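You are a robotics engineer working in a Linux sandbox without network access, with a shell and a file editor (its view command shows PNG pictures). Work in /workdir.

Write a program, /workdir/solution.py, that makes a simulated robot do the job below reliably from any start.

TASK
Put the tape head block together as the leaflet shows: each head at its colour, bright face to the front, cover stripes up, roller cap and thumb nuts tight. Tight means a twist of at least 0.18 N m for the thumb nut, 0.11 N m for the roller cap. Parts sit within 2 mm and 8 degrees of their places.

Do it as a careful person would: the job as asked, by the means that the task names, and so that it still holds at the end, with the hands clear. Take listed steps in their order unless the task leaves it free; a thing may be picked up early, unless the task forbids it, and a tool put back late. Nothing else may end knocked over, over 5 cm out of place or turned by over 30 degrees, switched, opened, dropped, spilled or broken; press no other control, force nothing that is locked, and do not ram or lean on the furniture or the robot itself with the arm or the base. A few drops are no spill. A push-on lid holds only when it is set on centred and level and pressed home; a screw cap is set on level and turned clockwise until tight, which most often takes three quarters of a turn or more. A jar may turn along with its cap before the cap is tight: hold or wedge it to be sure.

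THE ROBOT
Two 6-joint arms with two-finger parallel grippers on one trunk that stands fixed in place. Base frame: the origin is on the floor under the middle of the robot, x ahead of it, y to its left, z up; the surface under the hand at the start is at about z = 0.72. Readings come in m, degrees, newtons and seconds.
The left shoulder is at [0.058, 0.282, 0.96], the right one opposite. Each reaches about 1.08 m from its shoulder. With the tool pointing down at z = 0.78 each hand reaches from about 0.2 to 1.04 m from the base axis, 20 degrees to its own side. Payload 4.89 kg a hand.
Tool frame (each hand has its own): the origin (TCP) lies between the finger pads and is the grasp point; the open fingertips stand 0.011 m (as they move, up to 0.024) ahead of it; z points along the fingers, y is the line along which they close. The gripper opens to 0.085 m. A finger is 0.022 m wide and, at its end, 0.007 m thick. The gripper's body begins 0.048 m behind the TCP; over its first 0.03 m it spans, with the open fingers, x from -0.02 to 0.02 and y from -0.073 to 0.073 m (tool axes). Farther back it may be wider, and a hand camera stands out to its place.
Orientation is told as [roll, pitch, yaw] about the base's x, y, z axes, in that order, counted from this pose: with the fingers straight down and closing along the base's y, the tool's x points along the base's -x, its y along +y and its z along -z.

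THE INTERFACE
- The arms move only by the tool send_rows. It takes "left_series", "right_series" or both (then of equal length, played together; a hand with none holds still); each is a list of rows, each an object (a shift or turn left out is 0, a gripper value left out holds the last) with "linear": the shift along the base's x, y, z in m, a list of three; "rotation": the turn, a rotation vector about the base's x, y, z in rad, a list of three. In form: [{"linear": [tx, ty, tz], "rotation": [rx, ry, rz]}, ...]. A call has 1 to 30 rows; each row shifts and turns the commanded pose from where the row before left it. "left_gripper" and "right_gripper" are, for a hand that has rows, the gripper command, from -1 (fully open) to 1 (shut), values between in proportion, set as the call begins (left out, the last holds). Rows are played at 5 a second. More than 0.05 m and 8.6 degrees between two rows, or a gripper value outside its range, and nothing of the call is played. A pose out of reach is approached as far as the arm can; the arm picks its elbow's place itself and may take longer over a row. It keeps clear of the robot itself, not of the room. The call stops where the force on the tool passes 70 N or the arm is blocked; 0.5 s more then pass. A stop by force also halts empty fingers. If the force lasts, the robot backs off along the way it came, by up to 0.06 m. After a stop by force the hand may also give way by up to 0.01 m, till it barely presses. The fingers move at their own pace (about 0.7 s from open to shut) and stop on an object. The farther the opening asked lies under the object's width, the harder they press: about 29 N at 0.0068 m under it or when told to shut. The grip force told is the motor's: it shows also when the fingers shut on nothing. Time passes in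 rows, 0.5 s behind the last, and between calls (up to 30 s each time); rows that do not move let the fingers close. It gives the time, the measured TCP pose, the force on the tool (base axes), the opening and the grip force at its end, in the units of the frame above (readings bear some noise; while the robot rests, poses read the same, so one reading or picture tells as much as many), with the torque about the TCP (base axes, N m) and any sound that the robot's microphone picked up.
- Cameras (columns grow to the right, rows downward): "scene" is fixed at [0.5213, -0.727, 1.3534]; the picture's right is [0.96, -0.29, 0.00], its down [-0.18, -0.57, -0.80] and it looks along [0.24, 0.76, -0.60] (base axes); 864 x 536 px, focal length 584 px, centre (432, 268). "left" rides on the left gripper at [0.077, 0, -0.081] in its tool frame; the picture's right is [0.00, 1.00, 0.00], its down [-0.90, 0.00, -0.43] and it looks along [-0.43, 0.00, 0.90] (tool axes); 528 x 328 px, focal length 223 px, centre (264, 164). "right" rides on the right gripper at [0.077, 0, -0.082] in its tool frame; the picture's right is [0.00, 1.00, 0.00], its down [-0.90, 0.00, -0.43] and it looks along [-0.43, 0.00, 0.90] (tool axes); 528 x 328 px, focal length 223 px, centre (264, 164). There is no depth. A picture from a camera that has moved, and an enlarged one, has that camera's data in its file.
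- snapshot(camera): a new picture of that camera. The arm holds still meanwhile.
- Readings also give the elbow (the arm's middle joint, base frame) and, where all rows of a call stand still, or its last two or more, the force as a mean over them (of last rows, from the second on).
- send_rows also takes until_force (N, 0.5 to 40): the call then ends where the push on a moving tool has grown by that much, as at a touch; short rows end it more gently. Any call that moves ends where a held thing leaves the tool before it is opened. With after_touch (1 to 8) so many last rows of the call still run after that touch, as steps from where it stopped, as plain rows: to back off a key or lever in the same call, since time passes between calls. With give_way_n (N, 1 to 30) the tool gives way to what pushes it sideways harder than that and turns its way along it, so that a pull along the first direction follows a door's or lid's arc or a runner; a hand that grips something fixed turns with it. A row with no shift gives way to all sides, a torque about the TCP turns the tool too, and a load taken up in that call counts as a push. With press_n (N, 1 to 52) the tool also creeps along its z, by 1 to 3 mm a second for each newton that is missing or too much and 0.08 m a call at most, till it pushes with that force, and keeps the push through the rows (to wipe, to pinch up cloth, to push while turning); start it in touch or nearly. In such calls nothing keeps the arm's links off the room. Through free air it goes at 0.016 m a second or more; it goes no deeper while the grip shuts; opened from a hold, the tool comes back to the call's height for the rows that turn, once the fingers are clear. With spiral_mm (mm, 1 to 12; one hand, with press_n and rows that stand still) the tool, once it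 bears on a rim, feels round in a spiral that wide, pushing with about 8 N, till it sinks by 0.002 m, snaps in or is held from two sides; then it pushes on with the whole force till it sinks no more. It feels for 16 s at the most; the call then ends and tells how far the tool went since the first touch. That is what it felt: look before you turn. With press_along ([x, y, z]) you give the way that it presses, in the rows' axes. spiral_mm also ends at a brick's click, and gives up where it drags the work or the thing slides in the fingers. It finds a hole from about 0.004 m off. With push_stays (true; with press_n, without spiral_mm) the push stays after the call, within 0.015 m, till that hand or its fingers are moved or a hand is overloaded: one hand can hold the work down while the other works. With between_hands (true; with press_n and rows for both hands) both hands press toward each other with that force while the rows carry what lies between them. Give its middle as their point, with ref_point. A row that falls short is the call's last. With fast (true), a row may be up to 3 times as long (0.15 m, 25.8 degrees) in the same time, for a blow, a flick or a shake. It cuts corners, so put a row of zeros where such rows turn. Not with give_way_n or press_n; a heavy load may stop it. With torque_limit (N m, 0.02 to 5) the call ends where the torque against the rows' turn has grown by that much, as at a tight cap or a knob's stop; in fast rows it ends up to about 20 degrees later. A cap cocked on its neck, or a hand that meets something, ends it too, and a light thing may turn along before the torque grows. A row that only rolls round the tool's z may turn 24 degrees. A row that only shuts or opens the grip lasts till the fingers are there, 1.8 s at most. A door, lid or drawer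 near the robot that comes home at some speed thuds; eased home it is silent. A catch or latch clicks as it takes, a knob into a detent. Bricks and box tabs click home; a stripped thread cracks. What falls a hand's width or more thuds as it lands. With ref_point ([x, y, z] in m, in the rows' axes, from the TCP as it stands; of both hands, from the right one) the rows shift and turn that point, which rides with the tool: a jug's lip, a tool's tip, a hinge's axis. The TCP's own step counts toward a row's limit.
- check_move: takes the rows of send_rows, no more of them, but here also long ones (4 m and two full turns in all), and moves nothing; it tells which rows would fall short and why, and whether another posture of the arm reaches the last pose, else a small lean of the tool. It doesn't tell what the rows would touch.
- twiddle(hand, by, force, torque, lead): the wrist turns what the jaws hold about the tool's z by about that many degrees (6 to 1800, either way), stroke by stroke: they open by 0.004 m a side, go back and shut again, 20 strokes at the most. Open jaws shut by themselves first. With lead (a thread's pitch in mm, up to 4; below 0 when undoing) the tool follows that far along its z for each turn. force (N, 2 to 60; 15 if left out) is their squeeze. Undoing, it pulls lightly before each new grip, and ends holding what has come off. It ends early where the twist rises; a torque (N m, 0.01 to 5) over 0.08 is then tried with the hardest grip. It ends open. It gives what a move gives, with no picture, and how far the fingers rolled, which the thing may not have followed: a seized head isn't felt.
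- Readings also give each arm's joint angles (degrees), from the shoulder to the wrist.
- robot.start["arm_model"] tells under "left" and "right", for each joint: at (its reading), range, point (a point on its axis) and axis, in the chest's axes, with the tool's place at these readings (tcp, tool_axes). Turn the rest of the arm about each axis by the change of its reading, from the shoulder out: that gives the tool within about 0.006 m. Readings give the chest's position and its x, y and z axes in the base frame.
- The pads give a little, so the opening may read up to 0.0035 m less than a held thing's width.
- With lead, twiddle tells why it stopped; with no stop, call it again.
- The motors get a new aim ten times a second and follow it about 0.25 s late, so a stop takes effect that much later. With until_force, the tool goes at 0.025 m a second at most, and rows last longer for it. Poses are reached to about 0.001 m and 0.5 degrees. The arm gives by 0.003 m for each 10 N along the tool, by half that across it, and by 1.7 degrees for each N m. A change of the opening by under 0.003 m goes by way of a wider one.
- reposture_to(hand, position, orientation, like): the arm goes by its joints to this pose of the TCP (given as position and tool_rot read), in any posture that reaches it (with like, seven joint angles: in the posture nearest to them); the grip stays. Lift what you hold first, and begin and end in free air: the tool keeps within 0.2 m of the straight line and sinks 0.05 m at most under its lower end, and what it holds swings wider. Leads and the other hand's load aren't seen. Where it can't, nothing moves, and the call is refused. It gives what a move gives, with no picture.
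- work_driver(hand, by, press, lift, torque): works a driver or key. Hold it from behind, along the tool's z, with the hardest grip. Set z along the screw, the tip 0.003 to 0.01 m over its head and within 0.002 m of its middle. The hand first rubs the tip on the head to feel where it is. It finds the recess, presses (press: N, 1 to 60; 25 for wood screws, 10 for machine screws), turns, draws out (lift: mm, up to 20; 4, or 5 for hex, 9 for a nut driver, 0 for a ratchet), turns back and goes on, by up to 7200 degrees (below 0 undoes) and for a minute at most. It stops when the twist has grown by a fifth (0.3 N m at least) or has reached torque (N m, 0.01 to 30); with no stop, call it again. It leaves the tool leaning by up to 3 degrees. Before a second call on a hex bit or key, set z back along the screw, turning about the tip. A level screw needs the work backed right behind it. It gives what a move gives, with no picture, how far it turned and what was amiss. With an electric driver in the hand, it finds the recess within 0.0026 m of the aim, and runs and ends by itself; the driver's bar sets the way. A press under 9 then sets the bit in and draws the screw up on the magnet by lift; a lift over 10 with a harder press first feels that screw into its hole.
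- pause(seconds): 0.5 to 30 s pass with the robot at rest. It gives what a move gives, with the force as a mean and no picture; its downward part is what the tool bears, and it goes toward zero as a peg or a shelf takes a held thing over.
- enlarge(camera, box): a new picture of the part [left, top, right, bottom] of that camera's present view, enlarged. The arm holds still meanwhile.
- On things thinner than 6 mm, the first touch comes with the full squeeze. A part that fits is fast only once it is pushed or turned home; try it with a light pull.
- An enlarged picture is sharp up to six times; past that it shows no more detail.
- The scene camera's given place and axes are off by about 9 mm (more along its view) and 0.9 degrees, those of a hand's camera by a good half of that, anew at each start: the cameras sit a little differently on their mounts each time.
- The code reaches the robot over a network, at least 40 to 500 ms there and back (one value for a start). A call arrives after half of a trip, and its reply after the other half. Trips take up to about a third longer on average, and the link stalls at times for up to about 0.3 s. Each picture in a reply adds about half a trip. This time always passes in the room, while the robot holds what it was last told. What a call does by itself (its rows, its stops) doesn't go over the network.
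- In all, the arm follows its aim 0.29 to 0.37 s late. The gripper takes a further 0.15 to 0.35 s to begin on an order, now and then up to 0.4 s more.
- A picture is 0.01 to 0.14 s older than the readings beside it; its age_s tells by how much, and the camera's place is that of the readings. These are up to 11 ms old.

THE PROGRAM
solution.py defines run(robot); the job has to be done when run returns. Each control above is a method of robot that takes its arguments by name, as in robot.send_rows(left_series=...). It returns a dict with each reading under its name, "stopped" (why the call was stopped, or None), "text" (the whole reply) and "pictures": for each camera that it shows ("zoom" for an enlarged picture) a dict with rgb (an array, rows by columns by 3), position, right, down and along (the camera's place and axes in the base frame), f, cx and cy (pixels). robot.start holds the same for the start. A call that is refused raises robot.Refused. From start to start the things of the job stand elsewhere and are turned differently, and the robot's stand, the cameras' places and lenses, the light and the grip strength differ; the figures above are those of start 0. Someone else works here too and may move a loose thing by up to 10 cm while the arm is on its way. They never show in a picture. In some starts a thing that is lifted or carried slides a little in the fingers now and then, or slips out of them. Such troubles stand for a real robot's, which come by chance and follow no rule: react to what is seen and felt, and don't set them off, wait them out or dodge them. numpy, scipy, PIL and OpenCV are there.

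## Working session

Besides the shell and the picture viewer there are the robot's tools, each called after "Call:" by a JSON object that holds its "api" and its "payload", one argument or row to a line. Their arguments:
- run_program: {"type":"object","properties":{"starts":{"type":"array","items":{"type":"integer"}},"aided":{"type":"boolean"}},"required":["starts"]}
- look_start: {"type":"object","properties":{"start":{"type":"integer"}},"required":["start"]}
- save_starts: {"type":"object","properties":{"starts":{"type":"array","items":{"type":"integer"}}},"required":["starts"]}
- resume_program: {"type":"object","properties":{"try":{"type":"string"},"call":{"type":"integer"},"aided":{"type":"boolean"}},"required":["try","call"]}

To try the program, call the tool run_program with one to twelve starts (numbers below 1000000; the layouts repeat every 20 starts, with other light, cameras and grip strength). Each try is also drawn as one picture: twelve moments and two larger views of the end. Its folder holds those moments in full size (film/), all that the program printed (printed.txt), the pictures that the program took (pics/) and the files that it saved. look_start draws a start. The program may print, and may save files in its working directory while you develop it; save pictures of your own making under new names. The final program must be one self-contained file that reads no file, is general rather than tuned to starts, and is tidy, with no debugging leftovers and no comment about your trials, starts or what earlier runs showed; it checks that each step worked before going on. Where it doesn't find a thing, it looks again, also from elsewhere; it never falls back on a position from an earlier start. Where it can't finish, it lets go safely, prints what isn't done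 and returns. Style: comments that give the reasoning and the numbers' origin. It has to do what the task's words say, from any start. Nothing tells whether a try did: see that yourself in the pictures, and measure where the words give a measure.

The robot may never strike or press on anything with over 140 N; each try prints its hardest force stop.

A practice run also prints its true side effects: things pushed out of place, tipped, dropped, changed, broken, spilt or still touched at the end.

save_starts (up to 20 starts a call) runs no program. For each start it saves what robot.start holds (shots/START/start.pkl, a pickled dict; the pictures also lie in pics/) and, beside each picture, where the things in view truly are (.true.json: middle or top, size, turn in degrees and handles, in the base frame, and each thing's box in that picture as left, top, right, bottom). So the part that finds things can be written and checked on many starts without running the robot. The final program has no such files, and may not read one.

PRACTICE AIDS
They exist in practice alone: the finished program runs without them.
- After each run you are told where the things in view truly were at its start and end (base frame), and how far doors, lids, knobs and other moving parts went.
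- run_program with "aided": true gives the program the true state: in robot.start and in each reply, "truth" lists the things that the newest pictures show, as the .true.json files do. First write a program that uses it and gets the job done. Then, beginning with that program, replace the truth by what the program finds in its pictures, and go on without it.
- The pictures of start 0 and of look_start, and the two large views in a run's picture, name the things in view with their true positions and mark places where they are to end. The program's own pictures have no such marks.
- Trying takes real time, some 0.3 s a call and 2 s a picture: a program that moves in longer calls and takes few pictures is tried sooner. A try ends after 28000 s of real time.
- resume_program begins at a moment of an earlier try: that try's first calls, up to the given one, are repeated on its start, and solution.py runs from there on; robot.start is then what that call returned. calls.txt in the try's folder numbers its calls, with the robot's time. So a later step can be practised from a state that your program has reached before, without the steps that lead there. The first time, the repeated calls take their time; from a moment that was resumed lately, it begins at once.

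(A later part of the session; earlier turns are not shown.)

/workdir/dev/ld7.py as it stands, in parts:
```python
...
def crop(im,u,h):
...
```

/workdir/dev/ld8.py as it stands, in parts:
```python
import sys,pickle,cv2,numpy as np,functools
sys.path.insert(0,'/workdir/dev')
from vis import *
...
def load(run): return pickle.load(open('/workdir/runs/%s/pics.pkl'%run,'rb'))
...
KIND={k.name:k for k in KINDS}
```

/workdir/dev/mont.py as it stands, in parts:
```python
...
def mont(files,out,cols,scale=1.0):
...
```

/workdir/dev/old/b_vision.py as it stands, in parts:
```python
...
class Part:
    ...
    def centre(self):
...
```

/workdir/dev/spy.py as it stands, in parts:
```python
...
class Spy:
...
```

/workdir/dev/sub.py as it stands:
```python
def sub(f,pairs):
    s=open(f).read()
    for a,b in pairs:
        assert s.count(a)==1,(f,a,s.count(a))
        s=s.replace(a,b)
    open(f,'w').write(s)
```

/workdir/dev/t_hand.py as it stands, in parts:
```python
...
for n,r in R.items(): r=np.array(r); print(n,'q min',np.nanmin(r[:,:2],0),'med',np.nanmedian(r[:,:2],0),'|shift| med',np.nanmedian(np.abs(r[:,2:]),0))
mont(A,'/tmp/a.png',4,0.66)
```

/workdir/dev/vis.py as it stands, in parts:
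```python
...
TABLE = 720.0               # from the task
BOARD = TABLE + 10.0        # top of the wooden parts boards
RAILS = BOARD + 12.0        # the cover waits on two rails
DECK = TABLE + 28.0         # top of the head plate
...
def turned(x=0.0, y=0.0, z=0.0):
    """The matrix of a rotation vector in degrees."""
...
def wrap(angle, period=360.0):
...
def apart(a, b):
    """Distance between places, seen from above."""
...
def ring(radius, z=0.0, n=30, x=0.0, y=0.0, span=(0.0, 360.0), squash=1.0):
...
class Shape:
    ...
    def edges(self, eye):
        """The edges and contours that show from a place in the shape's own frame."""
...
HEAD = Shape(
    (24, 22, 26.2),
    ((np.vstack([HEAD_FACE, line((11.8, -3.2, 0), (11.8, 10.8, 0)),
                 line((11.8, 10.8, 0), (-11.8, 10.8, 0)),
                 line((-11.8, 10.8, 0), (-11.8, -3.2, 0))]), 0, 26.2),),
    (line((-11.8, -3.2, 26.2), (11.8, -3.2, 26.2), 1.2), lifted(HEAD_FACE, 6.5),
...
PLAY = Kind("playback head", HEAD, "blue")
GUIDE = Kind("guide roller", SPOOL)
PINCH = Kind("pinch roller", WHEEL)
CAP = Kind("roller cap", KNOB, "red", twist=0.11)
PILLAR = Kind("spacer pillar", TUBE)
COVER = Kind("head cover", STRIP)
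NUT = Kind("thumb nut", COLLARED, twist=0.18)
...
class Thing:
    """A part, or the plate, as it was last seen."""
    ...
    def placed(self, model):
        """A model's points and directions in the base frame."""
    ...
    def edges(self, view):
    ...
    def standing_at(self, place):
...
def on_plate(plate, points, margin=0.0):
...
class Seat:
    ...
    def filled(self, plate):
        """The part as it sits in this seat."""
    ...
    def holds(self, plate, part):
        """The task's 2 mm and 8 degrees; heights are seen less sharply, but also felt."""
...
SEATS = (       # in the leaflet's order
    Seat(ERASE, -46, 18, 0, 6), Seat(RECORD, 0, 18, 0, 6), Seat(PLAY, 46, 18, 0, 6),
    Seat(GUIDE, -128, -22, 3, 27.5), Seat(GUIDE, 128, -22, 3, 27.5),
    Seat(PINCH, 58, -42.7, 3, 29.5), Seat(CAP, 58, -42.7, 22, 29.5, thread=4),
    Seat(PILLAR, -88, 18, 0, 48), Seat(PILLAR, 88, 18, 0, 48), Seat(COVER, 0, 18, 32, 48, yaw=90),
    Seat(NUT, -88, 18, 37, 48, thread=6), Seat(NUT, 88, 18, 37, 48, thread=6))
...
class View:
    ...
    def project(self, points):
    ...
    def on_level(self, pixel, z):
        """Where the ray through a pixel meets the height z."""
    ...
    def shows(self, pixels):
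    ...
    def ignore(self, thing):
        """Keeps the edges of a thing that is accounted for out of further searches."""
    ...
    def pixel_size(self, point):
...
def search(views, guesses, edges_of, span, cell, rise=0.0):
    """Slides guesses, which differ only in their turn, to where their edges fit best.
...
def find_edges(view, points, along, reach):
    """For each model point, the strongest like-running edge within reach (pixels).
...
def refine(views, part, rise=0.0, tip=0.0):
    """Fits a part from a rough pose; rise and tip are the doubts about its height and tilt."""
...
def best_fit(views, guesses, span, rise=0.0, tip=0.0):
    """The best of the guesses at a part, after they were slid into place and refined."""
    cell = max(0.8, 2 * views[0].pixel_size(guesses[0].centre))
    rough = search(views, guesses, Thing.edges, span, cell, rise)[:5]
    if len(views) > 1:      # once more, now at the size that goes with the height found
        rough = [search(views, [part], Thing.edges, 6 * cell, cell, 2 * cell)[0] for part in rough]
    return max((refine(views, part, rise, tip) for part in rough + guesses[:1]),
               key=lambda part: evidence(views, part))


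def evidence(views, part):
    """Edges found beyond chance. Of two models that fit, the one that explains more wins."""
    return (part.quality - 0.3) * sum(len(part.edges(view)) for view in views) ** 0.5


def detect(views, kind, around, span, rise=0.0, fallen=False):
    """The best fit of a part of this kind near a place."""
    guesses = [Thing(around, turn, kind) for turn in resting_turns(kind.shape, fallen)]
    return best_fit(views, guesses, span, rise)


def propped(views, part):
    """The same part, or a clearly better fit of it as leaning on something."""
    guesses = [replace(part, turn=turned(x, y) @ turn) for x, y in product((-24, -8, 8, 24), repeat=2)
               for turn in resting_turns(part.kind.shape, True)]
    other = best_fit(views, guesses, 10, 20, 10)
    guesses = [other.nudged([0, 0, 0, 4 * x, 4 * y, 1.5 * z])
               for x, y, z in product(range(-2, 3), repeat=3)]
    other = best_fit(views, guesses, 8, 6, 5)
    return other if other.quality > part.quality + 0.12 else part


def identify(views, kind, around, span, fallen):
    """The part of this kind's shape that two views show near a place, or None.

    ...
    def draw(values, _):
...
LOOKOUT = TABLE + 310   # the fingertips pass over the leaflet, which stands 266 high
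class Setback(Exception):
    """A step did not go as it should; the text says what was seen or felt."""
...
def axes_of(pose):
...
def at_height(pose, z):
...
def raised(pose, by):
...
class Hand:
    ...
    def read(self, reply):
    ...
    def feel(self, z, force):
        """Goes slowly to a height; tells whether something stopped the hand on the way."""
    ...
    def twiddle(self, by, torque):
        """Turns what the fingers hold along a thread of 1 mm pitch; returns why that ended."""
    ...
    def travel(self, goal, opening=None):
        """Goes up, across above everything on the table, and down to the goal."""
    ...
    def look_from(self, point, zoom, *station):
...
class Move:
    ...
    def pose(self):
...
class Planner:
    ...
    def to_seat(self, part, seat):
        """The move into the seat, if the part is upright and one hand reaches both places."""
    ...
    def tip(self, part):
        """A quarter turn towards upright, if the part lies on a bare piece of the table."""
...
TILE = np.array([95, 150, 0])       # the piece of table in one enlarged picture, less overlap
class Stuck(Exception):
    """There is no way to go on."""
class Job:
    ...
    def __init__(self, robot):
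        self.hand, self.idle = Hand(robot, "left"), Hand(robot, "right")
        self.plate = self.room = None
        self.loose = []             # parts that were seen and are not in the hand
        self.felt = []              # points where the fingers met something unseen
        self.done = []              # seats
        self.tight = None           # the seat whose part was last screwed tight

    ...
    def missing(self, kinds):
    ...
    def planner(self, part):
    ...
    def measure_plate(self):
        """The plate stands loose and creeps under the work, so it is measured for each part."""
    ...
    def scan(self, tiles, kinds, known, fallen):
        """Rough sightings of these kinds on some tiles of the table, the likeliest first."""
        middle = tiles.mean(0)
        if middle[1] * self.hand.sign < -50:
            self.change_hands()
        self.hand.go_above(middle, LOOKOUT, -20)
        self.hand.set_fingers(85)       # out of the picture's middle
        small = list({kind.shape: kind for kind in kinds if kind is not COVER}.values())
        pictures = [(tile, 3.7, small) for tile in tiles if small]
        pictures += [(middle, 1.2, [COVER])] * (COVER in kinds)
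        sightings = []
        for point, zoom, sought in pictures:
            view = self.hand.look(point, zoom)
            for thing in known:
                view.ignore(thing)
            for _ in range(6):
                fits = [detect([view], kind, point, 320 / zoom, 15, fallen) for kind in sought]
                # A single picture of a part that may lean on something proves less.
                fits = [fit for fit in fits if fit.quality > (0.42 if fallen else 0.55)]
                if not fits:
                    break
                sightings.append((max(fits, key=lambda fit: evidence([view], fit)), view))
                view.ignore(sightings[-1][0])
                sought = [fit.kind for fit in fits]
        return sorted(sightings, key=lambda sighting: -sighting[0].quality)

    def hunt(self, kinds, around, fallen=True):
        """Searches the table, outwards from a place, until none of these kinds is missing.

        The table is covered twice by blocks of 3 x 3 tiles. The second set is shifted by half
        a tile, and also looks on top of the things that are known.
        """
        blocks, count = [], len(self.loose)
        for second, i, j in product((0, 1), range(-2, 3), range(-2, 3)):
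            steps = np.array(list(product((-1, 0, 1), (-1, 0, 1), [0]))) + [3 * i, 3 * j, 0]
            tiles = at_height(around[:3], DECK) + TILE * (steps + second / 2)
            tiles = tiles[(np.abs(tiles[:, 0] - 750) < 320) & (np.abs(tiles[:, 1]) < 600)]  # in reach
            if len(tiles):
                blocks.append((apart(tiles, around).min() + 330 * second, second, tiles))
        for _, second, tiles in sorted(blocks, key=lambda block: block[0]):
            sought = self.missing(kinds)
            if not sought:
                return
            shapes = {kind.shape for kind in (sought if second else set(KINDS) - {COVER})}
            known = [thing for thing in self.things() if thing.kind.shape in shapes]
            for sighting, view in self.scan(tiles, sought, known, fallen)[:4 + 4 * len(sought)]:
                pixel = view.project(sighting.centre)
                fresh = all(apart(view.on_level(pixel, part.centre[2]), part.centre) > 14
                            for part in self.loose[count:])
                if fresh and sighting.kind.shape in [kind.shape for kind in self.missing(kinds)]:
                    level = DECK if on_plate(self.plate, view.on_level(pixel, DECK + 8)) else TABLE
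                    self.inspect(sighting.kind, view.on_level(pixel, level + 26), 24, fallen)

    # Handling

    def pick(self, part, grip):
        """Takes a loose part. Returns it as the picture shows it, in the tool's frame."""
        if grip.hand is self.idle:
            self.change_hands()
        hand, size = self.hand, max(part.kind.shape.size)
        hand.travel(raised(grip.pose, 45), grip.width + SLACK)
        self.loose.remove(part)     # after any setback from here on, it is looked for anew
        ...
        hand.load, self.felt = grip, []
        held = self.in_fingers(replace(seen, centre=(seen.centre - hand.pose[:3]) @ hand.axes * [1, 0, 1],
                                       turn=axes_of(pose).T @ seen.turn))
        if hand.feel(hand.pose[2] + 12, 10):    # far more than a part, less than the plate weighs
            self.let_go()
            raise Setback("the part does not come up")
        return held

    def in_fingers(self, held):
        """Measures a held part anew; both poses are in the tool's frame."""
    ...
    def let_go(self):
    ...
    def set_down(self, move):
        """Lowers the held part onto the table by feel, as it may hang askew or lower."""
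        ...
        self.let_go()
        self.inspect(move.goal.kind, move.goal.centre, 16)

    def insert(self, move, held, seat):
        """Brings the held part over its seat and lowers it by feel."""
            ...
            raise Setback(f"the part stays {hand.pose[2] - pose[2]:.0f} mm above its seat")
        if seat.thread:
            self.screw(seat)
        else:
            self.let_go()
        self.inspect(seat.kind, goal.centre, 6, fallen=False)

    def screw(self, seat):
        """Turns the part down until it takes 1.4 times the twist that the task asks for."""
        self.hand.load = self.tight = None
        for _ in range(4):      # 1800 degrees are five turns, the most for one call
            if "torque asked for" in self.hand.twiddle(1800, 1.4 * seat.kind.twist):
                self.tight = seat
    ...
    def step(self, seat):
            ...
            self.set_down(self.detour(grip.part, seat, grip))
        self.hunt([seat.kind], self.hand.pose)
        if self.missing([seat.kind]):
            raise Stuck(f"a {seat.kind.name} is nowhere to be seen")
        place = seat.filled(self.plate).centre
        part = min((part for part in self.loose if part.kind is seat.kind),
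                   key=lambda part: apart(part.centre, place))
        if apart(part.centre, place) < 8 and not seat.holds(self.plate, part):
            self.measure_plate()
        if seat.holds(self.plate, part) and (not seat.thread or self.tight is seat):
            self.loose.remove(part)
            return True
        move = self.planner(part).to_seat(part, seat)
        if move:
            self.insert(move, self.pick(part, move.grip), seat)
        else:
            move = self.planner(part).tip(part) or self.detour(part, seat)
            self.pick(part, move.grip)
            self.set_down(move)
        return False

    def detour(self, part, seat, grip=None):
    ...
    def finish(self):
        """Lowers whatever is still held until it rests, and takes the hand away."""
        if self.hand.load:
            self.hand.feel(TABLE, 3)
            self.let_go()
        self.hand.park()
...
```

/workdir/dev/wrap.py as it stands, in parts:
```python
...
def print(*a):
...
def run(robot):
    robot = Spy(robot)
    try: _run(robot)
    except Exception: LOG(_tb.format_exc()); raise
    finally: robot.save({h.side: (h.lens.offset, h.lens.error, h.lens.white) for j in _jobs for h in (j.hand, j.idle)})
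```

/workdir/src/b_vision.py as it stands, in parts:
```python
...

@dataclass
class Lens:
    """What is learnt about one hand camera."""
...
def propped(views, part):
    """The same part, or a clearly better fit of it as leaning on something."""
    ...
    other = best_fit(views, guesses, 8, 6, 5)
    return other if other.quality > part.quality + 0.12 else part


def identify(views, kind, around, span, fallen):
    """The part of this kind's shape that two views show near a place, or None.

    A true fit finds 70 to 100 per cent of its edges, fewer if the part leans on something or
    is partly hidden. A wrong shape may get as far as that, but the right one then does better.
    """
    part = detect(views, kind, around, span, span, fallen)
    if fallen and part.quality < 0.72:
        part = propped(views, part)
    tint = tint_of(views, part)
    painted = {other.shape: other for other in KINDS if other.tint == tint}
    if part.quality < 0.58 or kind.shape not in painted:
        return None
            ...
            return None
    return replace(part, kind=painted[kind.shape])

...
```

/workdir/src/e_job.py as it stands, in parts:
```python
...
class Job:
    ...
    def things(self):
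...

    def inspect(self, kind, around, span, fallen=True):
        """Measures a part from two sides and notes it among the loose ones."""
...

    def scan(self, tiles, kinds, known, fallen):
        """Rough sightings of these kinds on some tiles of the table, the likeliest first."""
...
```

```bash
cd /workdir && export OMP_NUM_THREADS=1 OPENBLAS_NUM_THREADS=1; cp dev/vis.py dev/old/vis008.py; cat > /tmp/e.py <<'E'
import sys; sys.path.insert(0,'/workdir/dev')
from sub import sub
sub('src/b_vision.py',[
('''    rough = search(views, guesses, Thing.edges, span, cell, rise)[:5]
    if len(views) > 1:      # once more, now at the size that goes with the height found
        rough = [search(views, [part], Thing.edges, 6 * cell, cell, 2 * cell)[0] for part in rough]
    return max((refine(views, part, rise, tip) for part in rough + guesses[:1]),
               key=lambda part: evidence(views, part))


def evidence(views, part):
    """Edges found beyond chance. Of two models that fit, the one that explains more wins."""
    return (part.quality - 0.3) * sum(len(part.edges(view)) for view in views) ** 0.5
''','''    rough = search(views, guesses, Thing.edges, span, cell, rise)
    rough = rough[:5] + [part for part in rough[5:] if part.turn is guesses[0].turn]
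    # Once more, now with the size and perspective that go with the place found.
    rough = [search(views, [part], Thing.edges, 8 * cell, cell, 2 * cell)[0] for part in rough]
    return max((refine(views, part, rise, tip) for part in rough + guesses[:1]),
               key=lambda part: evidence(views, part))


def soundness(views, part):
    """A fit's quality, marked down if one of its sides lacks edges.

    Long straight lines, as on a board or the leaflet, fit a lying part on two sides only.
    """
    outwards, founds = [], []
    for view in views:
        points, along = part.placed(part.edges(view))
        reach = max(0.6 / view.pixel_size(part.centre), 0.9)
        edge, normal, found = find_edges(view, points, along, reach)
        normal *= np.sign((normal * (edge - view.project(part.centre))).sum(1, keepdims=True))
        outwards.append(normal[view.shows(edge)])
        founds.append(found[view.shows(edge)])
    sides = ring(1, n=24)[:, :2] @ np.vstack(outwards).T > 0.7      # quarters of a turn
    shares = ((sides & np.concatenate(founds)).sum(1) + 0.5) / (sides.sum(1) + 1)
    return min(part.quality, shares.min() + 0.3)


def evidence(views, part):
    """Edges found beyond chance. Of two models that fit, the one that explains more wins."""
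    count = sum(len(part.edges(view)) for view in views)
    return ((part.quality + soundness(views, part)) / 2 - 0.3) * count ** 0.5
''')])
E
python3 /tmp/e.py; cat src/*.py > dev/vis.py; cat > dev/t_closed.py <<'E'
import sys,time; sys.path.insert(0,'/workdir/dev')
from ld8 import *
R={}
for w in ('true','false'):
    for run,idx,(c,t,k,q),err,tilt in pickle.load(open('dev/fits_%s.pkl'%w,'rb')):
        p=Thing(c,t,KIND[k],q); V=[view(run,i) for i in idx]
        R.setdefault((k.split()[-1] if 'head' in k else k,w),[]).append((soundness(V,p),q,run[9:],idx[0]))
for key in sorted(R):
    r=sorted(R[key],key=lambda x:x[0]*(1 if key[1]=='true' else -1)); print(key,len(r),*['%.2f(%.2f)%s/%d'%x for x in r[:7]])
E
python3 dev/t_closed.py
cat > dev/t_tile3.py <<'E'
"""survey tiles of real runs: true parts' sighting quality and false sightings"""
import sys,time,re,json,glob; sys.path.insert(0,'/workdir/dev')
from ld8 import *
def truth(s):
    T={}
    for f in glob.glob(f'/workdir/shots/{s%20}/pics/*.true.json'):
        for t in json.load(open(f))['things']: T[(t['name'],tuple(t['centre']))]=t
    return [Thing(1000*np.array(t['centre']),turned(z=t['yaw']+90*(t['name']=='head cover'))@turned(t.get('tilt',0)),KIND[t['name']]) for t in T.values() if t['name'] in KIND]
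R={};F={}
for run in sys.argv[2:]:
    Tr=truth(int(run.split('start')[1]))
    for l in open(f'runs/{run}/trace.txt'):
        if l.startswith('  > holds'): break
        m=re.match(r'#\d+ PIC (\d+) \w+ \[(\S+), \S+ (\S+),',l)
        if not m or not 140<float(m[3])-float(m[2])<146: continue
        i=int(m[1]); v=view(run,i); pt=v.on_level(v.size/2,float(sys.argv[1]))
        here=[t for t in Tr if t.kind is not COVER and v.shows(v.project(t.points)).mean()>0.9 and np.abs(v.on_level(v.project(t.centre),pt[2])-pt).max()<86]
        sought=[PLAY,GUIDE,PINCH] if pt[1]>100 else [CAP,PILLAR,NUT]; got={}
        for _ in range(6):
            fits=[detect([v],k,pt,86,15,False) for k in sought]; fits=[f for f in fits if f.quality>0.5]
            if not fits: break
            b=max(fits,key=lambda f:evidence([v],f)); s=soundness([v],b); v.ignore(b); sought=[f.kind for f in fits]
            hit=[t for t in Tr if t.kind.shape is b.kind.shape and apart(v.on_level(v.project(b.centre),t.centre[2]),t.centre)<12]
            if hit: got[hit[0]]=s
            elif s>0.45: F.setdefault(b.kind.name,[]).append((round(s,2),run[9:],i))
        for t in here: R.setdefault(t.kind.name.split()[-1] if t.kind.shape is HEAD else t.kind.name,[]).append((round(got.get(t,0),2),run[9:],i))
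for k in R: print('true ',k,len(R[k]),*['%.2f:%s/%d'%x for x in sorted(R[k])[:8]])
for k in F: print('false',k,len(F[k]),*['%.2f:%s/%d'%x for x in sorted(F[k])[::-1][:8]])
E
(python3 dev/t_tile3.py 740 008_start1 008_start16 > /tmp/o1 &  python3 dev/t_tile3.py 740 008_start3 008_start17 > /tmp/o2; wait); cat /tmp/o1 /tmp/o2
```

```text
('guide roller', 'false') 63 0.48(0.48)1/26 0.44(0.44)17/277 0.43(0.43)17/283 0.40(0.40)17/214 0.38(0.38)16/277 0.37(0.37)17/287 0.37(0.37)17/234
('guide roller', 'true') 17 0.61(0.61)3/56 0.79(0.79)4/47 0.79(0.79)8/50 0.80(0.80)2/55 0.80(0.80)10/56 0.81(0.81)9/48 0.83(0.83)13/56
('head', 'false') 63 0.90(0.90)16/64 0.57(0.57)16/277 0.53(0.53)1/26 0.52(0.52)16/271 0.49(0.49)16/94 0.46(0.46)17/283 0.45(0.45)17/277
('head', 'true') 30 0.37(0.72)13/29 0.67(0.67)3/38 0.72(0.72)3/29 0.75(0.79)14/20 0.76(0.76)14/38 0.77(0.77)2/37 0.78(0.78)10/38
('pinch roller', 'false') 105 0.63(0.63)3/150 0.61(0.61)17/210 0.58(0.58)17/277 0.55(0.67)17/214 0.54(0.54)17/287 0.53(0.59)17/236 0.52(0.52)1/26
('pinch roller', 'true') 10 0.76(0.76)12/67 0.82(0.82)4/65 0.86(0.86)10/65 0.87(0.87)14/65 0.87(0.87)3/65 0.89(0.89)2/64 0.90(0.90)8/59
('roller cap', 'true') 9 0.72(0.72)2/73 0.83(0.83)10/74 0.84(0.84)8/68 0.85(0.85)4/74 0.88(0.88)12/76 0.90(0.90)3/74 0.91(0.91)9/75
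('spacer pillar', 'false') 78 0.75(0.75)16/277 0.72(0.72)16/271 0.63(0.63)17/218 0.59(0.59)16/96 0.55(0.55)16/86 0.52(0.52)16/90 0.50(0.50)17/283
('spacer pillar', 'true') 13 0.76(0.76)2/82 0.76(0.76)9/84 0.85(0.85)4/83 0.88(0.88)1/75 0.91(0.91)14/83 0.92(0.92)12/85 0.92(0.92)3/83
('thumb nut', 'false') 88 0.77(0.77)16/271 0.55(0.74)16/64 0.54(0.54)17/236 0.52(0.52)17/287 0.49(0.49)17/277 0.49(0.74)16/277 0.48(0.48)17/283
('thumb nut', 'true') 15 0.52(0.52)8/86 0.67(0.67)9/111 0.68(0.68)12/102 0.71(0.71)12/111 0.74(0.74)8/95 0.77(0.77)3/101 0.81(0.81)1/98
true  roller cap 5 0.76:1/31 0.77:16/8 0.79:16/11 0.83:16/98 0.93:1/8
true  spacer pillar 5 0.68:16/29 0.91:16/31 0.95:1/33 0.99:16/75 1.00:1/12
true  thumb nut 6 0.61:16/9 0.72:16/9 0.81:16/99 0.88:1/32 0.89:1/31 0.93:1/32
true  head 11 0.70:1/51 0.70:1/51 0.72:1/48 0.77:16/120 0.80:1/47 0.80:16/60 0.80:16/60 0.80:16/120
true  pinch roller 3 0.73:16/56 0.96:16/116 0.98:1/47
true  guide roller 8 0.60:16/60 0.60:16/120 0.71:16/57 0.78:16/57 0.81:16/117 0.89:1/48 0.91:16/117 0.98:1/48
false spacer pillar 4 0.59:16/48 0.57:16/80 0.53:16/13 0.47:16/99
true  thumb nut 6 0.76:3/9 0.85:3/13 0.88:17/34 0.88:3/12 0.88:3/12 0.91:17/34
true  roller cap 2 0.76:3/12 0.85:17/9
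true  spacer pillar 7 0.75:17/33 0.82:17/8 0.92:3/16 0.98:3/14 0.98:3/15 1.00:17/31 1.00:17/34
true  head 14 0.60:17/50 0.65:3/45 0.68:3/44 0.69:3/45 0.71:3/45 0.73:17/49 0.74:3/46 0.75:17/50
true  pinch roller 2 0.92:3/44 0.94:3/45
true  guide roller 5 0.00:3/46 0.66:3/45 0.79:3/45 0.80:17/50 0.96:17/50
false playback head 1 0.55:3/46
```

```bash
cd /workdir && export OMP_NUM_THREADS=1 OPENBLAS_NUM_THREADS=1; sed -i 's/np.concatenate(founds)).sum(1) + 0.5)/np.concatenate(founds)).sum(1) + 0.25)/' src/b_vision.py; cat src/*.py > dev/vis.py; cat > /tmp/s.py <<'E'
import sys; sys.path.insert(0,'/workdir/dev')
from ld8 import *
from ld7 import crop
A=[]
for w in ('true','false'):
    for run,idx,(c,t,k,q),err,tilt in pickle.load(open('dev/fits_%s.pkl'%w,'rb')):
        p=Thing(c,t,KIND[k],q); V=[view(run,i) for i in idx]; s=soundness(V,p)
        if (s<0.65 if w=='true' else 0.85>s>0.555):
            for v in V:
                a=crop(draw(v,p),v.project(c),110); cv2.putText(a,'%s %s %.2f z%.0f'%(w,k[:5],s,p.foot),(2,14),0,0.5,(0,0,255),1); A.append(a)
mont(A,'/tmp/a.png',6,1.0)
E
python3 /tmp/s.py
```

```text
(no output)
```

View /tmp/a.png

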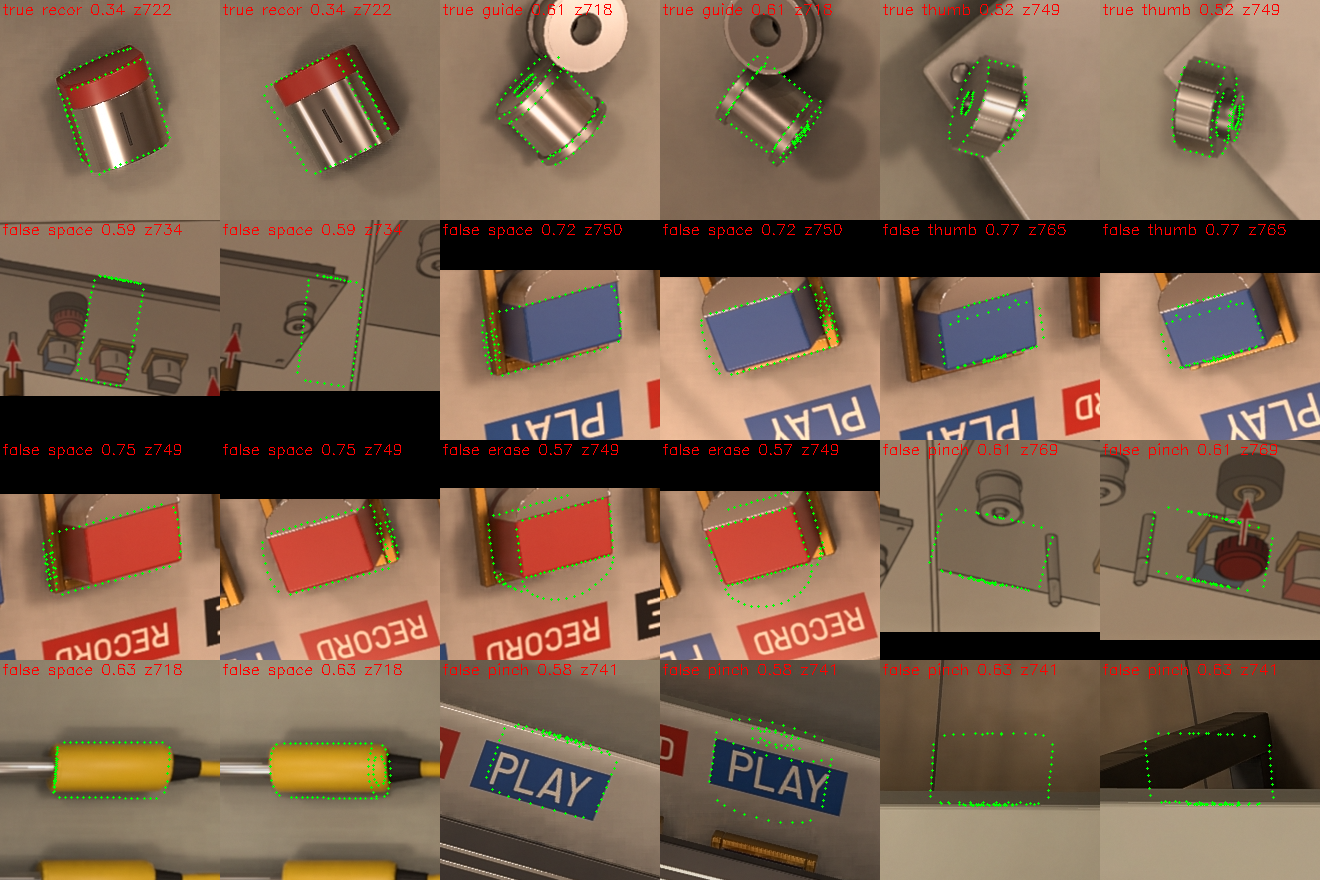

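```bash
cd /workdir && export OMP_NUM_THREADS=1 OPENBLAS_NUM_THREADS=1; for r in 1 3 16 17; do grep -oE "w 2[0-9.]+/[1-9][0-9]" runs/008_start$r/trace.txt | cut -d/ -f2 | sort | uniq -c | sort -rn | head -1; done; cat > /tmp/e.py <<'E'
import sys; sys.path.insert(0,'/workdir/dev')
from sub import sub
sub('src/b_vision.py',[
('''@dataclass
class Lens:''','''# A true fit of a part finds 70 to 100 per cent of its edges, down to 50 if it lies askew or is
# partly hidden. Chance fits, as on the leaflet's drawings, get up to 63.
CLEAR, DOUBTFUL = 0.66, 0.5


@dataclass
class Lens:'''),
('''    return other if other.quality > part.quality + 0.12 else part
''','''    return other if soundness(views, other) > soundness(views, part) + 0.12 else part
'''),
('''    A true fit finds 70 to 100 per cent of its edges, fewer if the part leans on something or
    is partly hidden. A wrong shape may get as far as that, but the right one then does better.
    """
    part = detect(views, kind, around, span, span, fallen)
    if fallen and part.quality < 0.72:
        part = propped(views, part)
''','''    A shape may also fit a part of another kind quite well, but the right one then does better.
    """
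    part = detect(views, kind, around, span, span, fallen)
    if fallen and soundness(views, part) < 0.72:
        part = propped(views, part)
'''),
('''    if part.quality < 0.58 or kind.shape not in painted:''','''    if soundness(views, part) < DOUBTFUL or kind.shape not in painted:'''),
('''    return replace(part, kind=painted[kind.shape])''','''    return replace(part, kind=painted[kind.shape], quality=soundness(views, part))'''),
])
s=open('src/e_job.py').read()
a=s.index('    def inspect('); b=s.index('    def scan(')
s=s[:a]+'''    def inspect(self, kind, around, span, fallen, ahead=30):
        """Measures a part from two sides; None if they show no such part."""
        views = [self.hand.look_from(around, 1.8 if kind is COVER else 5.5, LOOKOUT, ahead, aside)
                 for aside in (-100, 100)]
        for view, thing in product(views, self.things()):
            if thing.kind.shape is kind.shape:
                view.ignore(thing)
        part = identify(views, kind, around, span, fallen)
        if not part:
            return None
        for support in (TABLE, BOARD, RAILS):
            if abs(part.foot - support) < 3.5:
                part = part.standing_at(at_height(part.centre, support))
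        # An empty head frame looks like a head that has sunk into the deck.
        ground = DECK if kind is not COVER and on_plate(self.plate, part.centre, -5) else TABLE
        return part if part.foot > ground - 5 else None

    def expect(self, goal, quality):
        """Looks for a part where it was left; then more widely and from other places."""
        for search_options in ((8, goal.tilt > 45), (24, True, 110)):
            part = self.inspect(goal.kind, goal.centre, *search_options)
            if part and part.quality > (quality if len(search_options) > 2 else CLEAR):
                self.loose.append(part)
                return

'''+s[b:]
open('src/e_job.py','w').write(s)
E
echo
```

```text
     43 25
     65 34
     58 37
    143 21
```

```bash
cd /workdir && export OMP_NUM_THREADS=1 OPENBLAS_NUM_THREADS=1; python3 - <<'E'
s=open('/tmp/e.py').read()
exec(s[:s.index("s=open('src/e_job.py')")])
s=open('src/e_job.py').read()
a=s.index('    def inspect('); b=s.index('    def scan(')
s=s[:a]+'''    def inspect(self, kind, around, span, least, fallen=True, ahead=30):
        """Measures a part from two sides, and notes it if the fit has at least that quality."""
        views = [self.hand.look_from(around, 1.8 if kind is COVER else 5.5, LOOKOUT, ahead, aside)
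                 for aside in (-100, 100)]
        for view, thing in product(views, self.things()):
            if thing.kind.shape is kind.shape:
                view.ignore(thing)
        part = identify(views, kind, around, span, fallen)
        if not part:
            return
        for support in (TABLE, BOARD, RAILS):
            if abs(part.foot - support) < 3.5:
                part = part.standing_at(at_height(part.centre, support))
        # An empty head frame looks like a head that has sunk into the deck.
        on_deck = kind is not COVER and on_plate(self.plate, part.centre, -5)
        height = part.foot - (DECK if on_deck else TABLE)
        if height > -5 and part.quality >= least:
            self.loose.append(part)
        elif -5 < height < 25:
            self.doubtful.append(part)

'''+s[b:]
open('src/e_job.py','w').write(s)
sub('src/e_job.py',[
('''        self.felt = []  ''','''        self.doubtful = []          # poor fits, for when a search finds nothing better
        self.felt = []  '''),
('''        sightings = []
        for point''','''        sightings, least = [], 0.42 if fallen else 0.52     # a fallen part may lie askew
        for point'''),
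('''                # A single picture of a part that may lean on something proves less.
                fits = [fit for fit in fits if fit.quality > (0.42 if fallen else 0.55)]
                if not fits:
                    break
                sightings.append((max(fits, key=lambda fit: evidence([view], fit)), view))
                view.ignore(sightings[-1][0])
                sought = [fit.kind for fit in fits]
        return sorted(sightings, key=lambda sighting: -sighting[0].quality)
''','''                fits = [fit for fit in fits if fit.quality > least]
                if not fits:
                    break
                best = max(fits, key=lambda fit: evidence([view], fit))
                if soundness([view], best) > least:
                    sightings.append((replace(best, quality=soundness([view], best)), view))
                view.ignore(best)
                sought = [fit.kind for fit in fits]
        return sorted(sightings, key=lambda sighting: -sighting[0].quality)
'''),
('''at_height(around[:3], DECK) + TILE''','''at_height(around[:3], TABLE + 20) + TILE'''),
('''            if not sought:
                return
            shapes''','''            if not sought:
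                break
            shapes'''),
('''view.on_level(pixel, level + 26), 24, fallen)
''','''view.on_level(pixel, level + 26), 24, CLEAR, fallen)
        for kind in self.missing(kinds):
            fits = [part for part in self.doubtful if part.kind is kind]
            self.loose += sorted(fits, key=lambda part: part.quality)[-1:]
        self.doubtful = []
'''),
('''    def pick(self, part, grip):
        """Takes a loose part.''','''    def grasp(self, part, grip):
        """Grips a loose part.'''),
('''        held = self.in_fingers(replace(seen, centre=(seen.centre - hand.pose[:3]) @ hand.axes * [1, 0, 1],
                                       turn=axes_of(pose).T @ seen.turn))
        if hand.feel(hand.pose[2] + 12, 10):    # far more than a part, less than the plate weighs
            self.let_go()
            raise Setback("the part does not come up")
        return held
''','''        centred = (seen.centre - hand.pose[:3]) @ hand.axes * [1, 0, 1]
        return self.in_fingers(replace(seen, centre=centred, turn=axes_of(pose).T @ seen.turn))
'''),
('''move.goal.centre, 16)''','''move.goal.centre, 16, DOUBTFUL)'''),
('''        if seat.thread:
            self.screw(seat)
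        else:
            self.let_go()
        self.inspect(seat.kind, goal.centre, 6, fallen=False)
''',''),
('''        for _ in range(4):      # 1800 degrees are five turns, the most for one call
            if "torque asked for" in self.hand.twiddle(1800, 1.4 * seat.kind.twist):''',
'''        for _ in range(6):      # a call gets through about two and a half turns
            if "torque asked for" in self.hand.twiddle(1800, 1.4 * seat.kind.twist):'''),
('''        self.hunt([seat.kind], self.hand.pose)
        if self.missing([seat.kind]):
            raise Stuck(f"a {seat.kind.name} is nowhere to be seen")
        place = seat.filled(self.plate).centre
        part = min((part for part in self.loose if part.kind is seat.kind),
                   key=lambda part: apart(part.centre, place))
        if apart(part.centre, place) < 8 and not seat.holds(self.plate, part):
            self.measure_plate()
        if seat.holds(self.plate, part) and (not seat.thread or self.tight is seat):
            self.loose.remove(part)
            return True
        move = self.planner(part).to_seat(part, seat)
        if move:
            self.insert(move, self.pick(part, move.grip), seat)
        else:
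            move = self.planner(part).tip(part) or self.detour(part, seat)
            self.pick(part, move.grip)
            self.set_down(move)
        return False
''','''        part = self.part_for(seat)
        there = apart(part.centre, seat.filled(self.plate).centre) < 8
        if there:
            self.measure_plate()
            if seat.holds(self.plate, part) and (not seat.thread or self.tight is seat):
                self.loose.remove(part)
                return True
        direct = self.planner(part).to_seat(part, seat)
        move = direct or self.planner(part).tip(part) or self.detour(part, seat)
        held = self.grasp(part, move.grip)
        # 10 N is far more than a part weighs, and too little to lift the plate.
        if not self.hand.feel(self.hand.pose[2] + 12, 10):
            if not direct:
                self.set_down(move)
                return False
            self.insert(move, held, seat)
        elif not (there and direct and seat.thread):    # else it is on its thread already
            self.let_go()
            raise Setback("the part does not come up")
        if seat.thread:
            self.screw(seat)
        else:
            self.let_go()
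        self.inspect(seat.kind, seat.filled(self.plate).centre, 6, DOUBTFUL, fallen=False)
        return False

    def part_for(self, seat):
        """The nearest part for a seat. A lost one is looked for in the seat, then all around."""
        place, lost_at = seat.filled(self.plate).centre, self.hand.pose
        if self.missing([seat.kind]):
            self.inspect(seat.kind, place, 20, CLEAR, ahead=90)
            self.hunt([seat.kind], lost_at)
        parts = [part for part in self.loose if part.kind is seat.kind]
        if not parts:
            raise Stuck(f"a {seat.kind.name} is nowhere to be seen")
        return min(parts, key=lambda part: apart(part.centre, place))
'''),
('''        """Lowers whatever is still held until it rests, and takes the hand away."""
        if self.hand.load:
            self.hand.feel(TABLE, 3)
''','''        """Sets down whatever is still held, on a bare spot if it can, and takes the hand away."""
        grip = self.hand.load
        if grip:
            move = self.planner(grip.part).aside(grip.part, SEATS[len(self.done)], grip)
            if move:
                self.hand.travel(raised(move.pose, 50))
            self.hand.feel(TABLE, 3)
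'''),
])
sub('dev/wrap.py',[('''    robot = Spy(robot)
''','''    robot = Spy(robot)
    if robot.start['time_s'] > 0: return experiment(robot)
''')])
E
cat > dev/exp.py <<'E'

def experiment(robot):
    def tw(**k):
        r = robot.twiddle(hand='right', lead=1.0, **k)
        _bi.print(k, r['right_position'][2], r['time_s'], r.get('fingers rolled'), r.get('strokes'), r['stopped'])
        return r['stopped']
    for i in range(3):
        if tw(by=1800, torque=0.252): break
    tw(by=100, torque=0.2)
    tw(by=100, torque=0.252, force=30)
    tw(by=100, torque=0.32, force=30)
E
cat > dev/build.sh <<'E'
cd /workdir; cat src/*.py > dev/vis.py; cat src/*.py dev/spy.py dev/exp.py dev/wrap.py $1 > solution.py; python3 -c "import solution"; rm -rf __pycache__
E
sh dev/build.sh
```

```text
(no output)
```

Call:
{"api": "resume_program", "payload": {
  "try": "008_start17",
  "call": 486
}}

```text
start 17: the program ran to its end; ended at 1272 s after 6 calls; force stops 0; side effects: none; picture: runs/009_start17/film.png
truly, at the start (base frame, m): head plate middle [0.764, 0.041, 0.758], turned 76.0 degrees; erase head middle [0.695, 0.268, 0.743], turned -95.0 degrees; record head middle [0.706, 0.407, 0.743], turned -95.0 degrees; playback head middle [0.7, 0.337, 0.743], turned -95.0 degrees; guide roller middle [0.645, 0.393, 0.741], turned -62.0 degrees; spacer pillar middle [0.535, -0.301, 0.736], turned 42.0 degrees; guide roller middle [0.643, 0.347, 0.741], turned -78.0 degrees; spacer pillar middle [0.671, -0.408, 0.728], turned 3.0 degrees; pinch roller middle [0.62, 0.276, 0.739], turned -95.0 degrees; head cover middle [0.737, -0.257, 0.744], turned -85.0 degrees; thumb nut middle [0.62, -0.226, 0.737], turned -85.0 degrees; thumb nut middle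 [0.626, -0.296, 0.737], turned -85.0 degrees; roller cap middle [0.682, -0.332, 0.737], turned -85.0 degrees; head parts board middle [0.681, -0.262, 0.731], turned -85.0 degrees; head parts board middle [0.66, 0.341, 0.725], turned -95.0 degrees
truly, at the end (base frame, m): head plate middle [0.764, 0.041, 0.758], turned 76.0 degrees; erase head middle [0.736, 0.002, 0.761], turned 76.0 degrees; record head middle [0.746, 0.046, 0.761], turned 76.0 degrees; playback head middle [0.757, 0.091, 0.761], turned 76.0 degrees; guide roller middle [0.816, 0.16, 0.762], turned -80.0 degrees; guide roller middle [0.754, -0.088, 0.762], turned -108.0 degrees; pinch roller middle [0.82, 0.087, 0.76], turned -111.0 degrees; head cover middle [0.746, 0.047, 0.782], turned 76.0 degrees; thumb nut middle [0.724, -0.039, 0.792], turned -90.0 degrees; thumb nut middle [0.627, -0.294, 0.737], turned -85.0 degrees; roller cap middle [0.819, 0.087, 0.777], turned -40.0 degrees; head parts board middle [0.683, -0.259, 0.731], turned -85.0 degrees; head block leaflet middle [1.01, 0.047, 0.853], turned -92.0 degrees; head parts board middle [0.66, 0.341, 0.725], turned -95.0 degrees; teal band t-shirt middle [0.974, -0.36, 0.755], its own corners (two of the hem, then the upper outer ends) [[0.893, -0.356, 0.722], [0.969, -0.338, 0.721], [0.99, -0.459, 0.721], [0.913, -0.287, 0.723]], the middle of its top edge [1.065, -0.413, 0.722], 17% lying open; yellow session lead middle [0.825, 0.525, 0.723]
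{'by': 1800, 'torque': 0.252} 0.8137 1089.4 900.0 6 None
{'by': 1800, 'torque': 0.252} 0.8128 1158.8 900.0 6 None
{'by': 1800, 'torque': 0.252} 0.8125 1241.0 721.0 8 None
{'by': 100, 'torque': 0.2} 0.8126 1254.1 0.0 2 the twist at the wrist rose to the torque asked for
{'by': 100, 'torque': 0.252, 'force': 30} 0.8126 1263.5 100.0 2 None
{'by': 100, 'torque': 0.32, 'force': 30} 0.8127 1272.3 100.0 2 None
```

```bash
ls /workdir/runs | tail -3
```

```text
008_start17
008_start3
009_start17
```

```bash
cd /workdir && cat > dev/exp.py <<'E'

def experiment(robot):
    def tw(**k):
        r = robot.twiddle(hand='right', lead=1.0, **k)
        _bi.print(k, r['right_position'][2], r['time_s'], r.get('fingers rolled'), r.get('strokes'), r['stopped'])
        return r['stopped']
    for i in range(2):
        if tw(by=1800, torque=0.2): break
    tw(by=60, torque=0.2)
    tw(by=60, torque=0.22)
    for t in (0.21, 0.22, 0.23, 0.24, 0.25): tw(by=60, torque=t, force=21)
    tw(by=60, torque=0.2)
    r = robot.send_rows(right_series=[{}], right_gripper=1.0)
    for i in range(5):
        r = robot.send_rows(right_series=[{'rotation': [0, 0, -0.02]}, {}, {}, {}])
        _bi.print(r['right_tool_rot'], r['right_moment'], r['right_grip_force'])
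    r = robot.send_rows(right_series=[{}], right_gripper=0.0)
E
sh dev/build.sh
```

```text
(no output)
```

Call:
{"api": "resume_program", "payload": {
  "try": "008_start17",
  "call": 486
}}

```text
start 17: the program ran to its end; ended at 1270 s after 17 calls; force stops 0; side effects: none; picture: runs/010_start17/film.png
truly, at the start (base frame, m): head plate middle [0.764, 0.041, 0.758], turned 76.0 degrees; erase head middle [0.695, 0.268, 0.743], turned -95.0 degrees; record head middle [0.706, 0.407, 0.743], turned -95.0 degrees; playback head middle [0.7, 0.337, 0.743], turned -95.0 degrees; guide roller middle [0.645, 0.393, 0.741], turned -62.0 degrees; spacer pillar middle [0.535, -0.301, 0.736], turned 42.0 degrees; guide roller middle [0.643, 0.347, 0.741], turned -78.0 degrees; spacer pillar middle [0.671, -0.408, 0.728], turned 3.0 degrees; pinch roller middle [0.62, 0.276, 0.739], turned -95.0 degrees; head cover middle [0.737, -0.257, 0.744], turned -85.0 degrees; thumb nut middle [0.62, -0.226, 0.737], turned -85.0 degrees; thumb nut middle [0.626, -0.296, 0.737], turned -85.0 degrees; roller cap middle [0.682, -0.332, 0.737], turned -85.0 degrees; head parts board middle [0.681, -0.262, 0.731], turned -85.0 degrees; head parts board middle [0.66, 0.341, 0.725], turned -95.0 degrees
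truly, at the end (base frame, m): head plate middle [0.764, 0.041, 0.758], turned 76.0 degrees; erase head middle [0.736, 0.002, 0.761], turned 76.0 degrees; record head middle [0.746, 0.046, 0.761], turned 76.0 degrees; playback head middle [0.757, 0.091, 0.761], turned 76.0 degrees; guide roller middle [0.816, 0.16, 0.762], turned -80.0 degrees; guide roller middle [0.754, -0.088, 0.762], turned -108.0 degrees; spacer pillar middle [0.768, 0.131, 0.764], turned 107.0 degrees; pinch roller middle [0.82, 0.087, 0.76], turned -111.0 degrees; head cover middle [0.746, 0.047, 0.782], turned 76.0 degrees; thumb nut middle [0.725, -0.039, 0.792], turned -89.0 degrees; roller cap middle [0.82, 0.087, 0.777], turned -40.0 degrees; head parts board middle [0.683, -0.259, 0.731], turned -85.0 degrees; head block leaflet middle [1.01, 0.047, 0.853], turned -92.0 degrees; head parts board middle [0.66, 0.341, 0.725], turned -95.0 degrees; yellow session lead middle [0.825, 0.525, 0.723]; yellow jack plug middle [0.808, 0.389, 0.727], turned 180.0 degrees
{'by': 1800, 'torque': 0.2} 0.8137 1089.4 900.0 6 None
{'by': 1800, 'torque': 0.2} 0.8133 1151.9 447.0 7 the twist at the wrist rose to the torque asked for
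{'by': 60, 'torque': 0.2} 0.8134 1164.9 0.0 2 the twist at the wrist rose to the torque asked for
{'by': 60, 'torque': 0.22} 0.8133 1173.3 60.0 1 None
{'by': 60, 'torque': 0.21, 'force': 21} 0.8135 1181.8 60.0 1 None
{'by': 60, 'torque': 0.22, 'force': 21} 0.8133 1198.9 60.0 3 None
{'by': 60, 'torque': 0.23, 'force': 21} 0.8132 1207.1 60.0 1 None
{'by': 60, 'torque': 0.24, 'force': 21} 0.8132 1222.6 60.0 1 None
{'by': 60, 'torque': 0.25, 'force': 21} 0.8134 1238.1 60.0 1 None
{'by': 60, 'torque': 0.2} 0.8135 1258.3 0.0 2 the twist at the wrist rose to the torque asked for
[-0.6, 0.4, -76.6] [0.04, 0.04, 0.14] 21.2
[-0.6, 0.4, -77.9] [0.04, -0.03, 0.18] 21.3
[-0.5, 0.5, -79.3] [0.04, -0.06, 0.11] 20.5
[-0.5, 0.5, -80.3] [-0.03, 0.06, 0.16] 20.6
[-0.5, 0.5, -81.6] [0.03, -0.05, 0.15] 20.9
```

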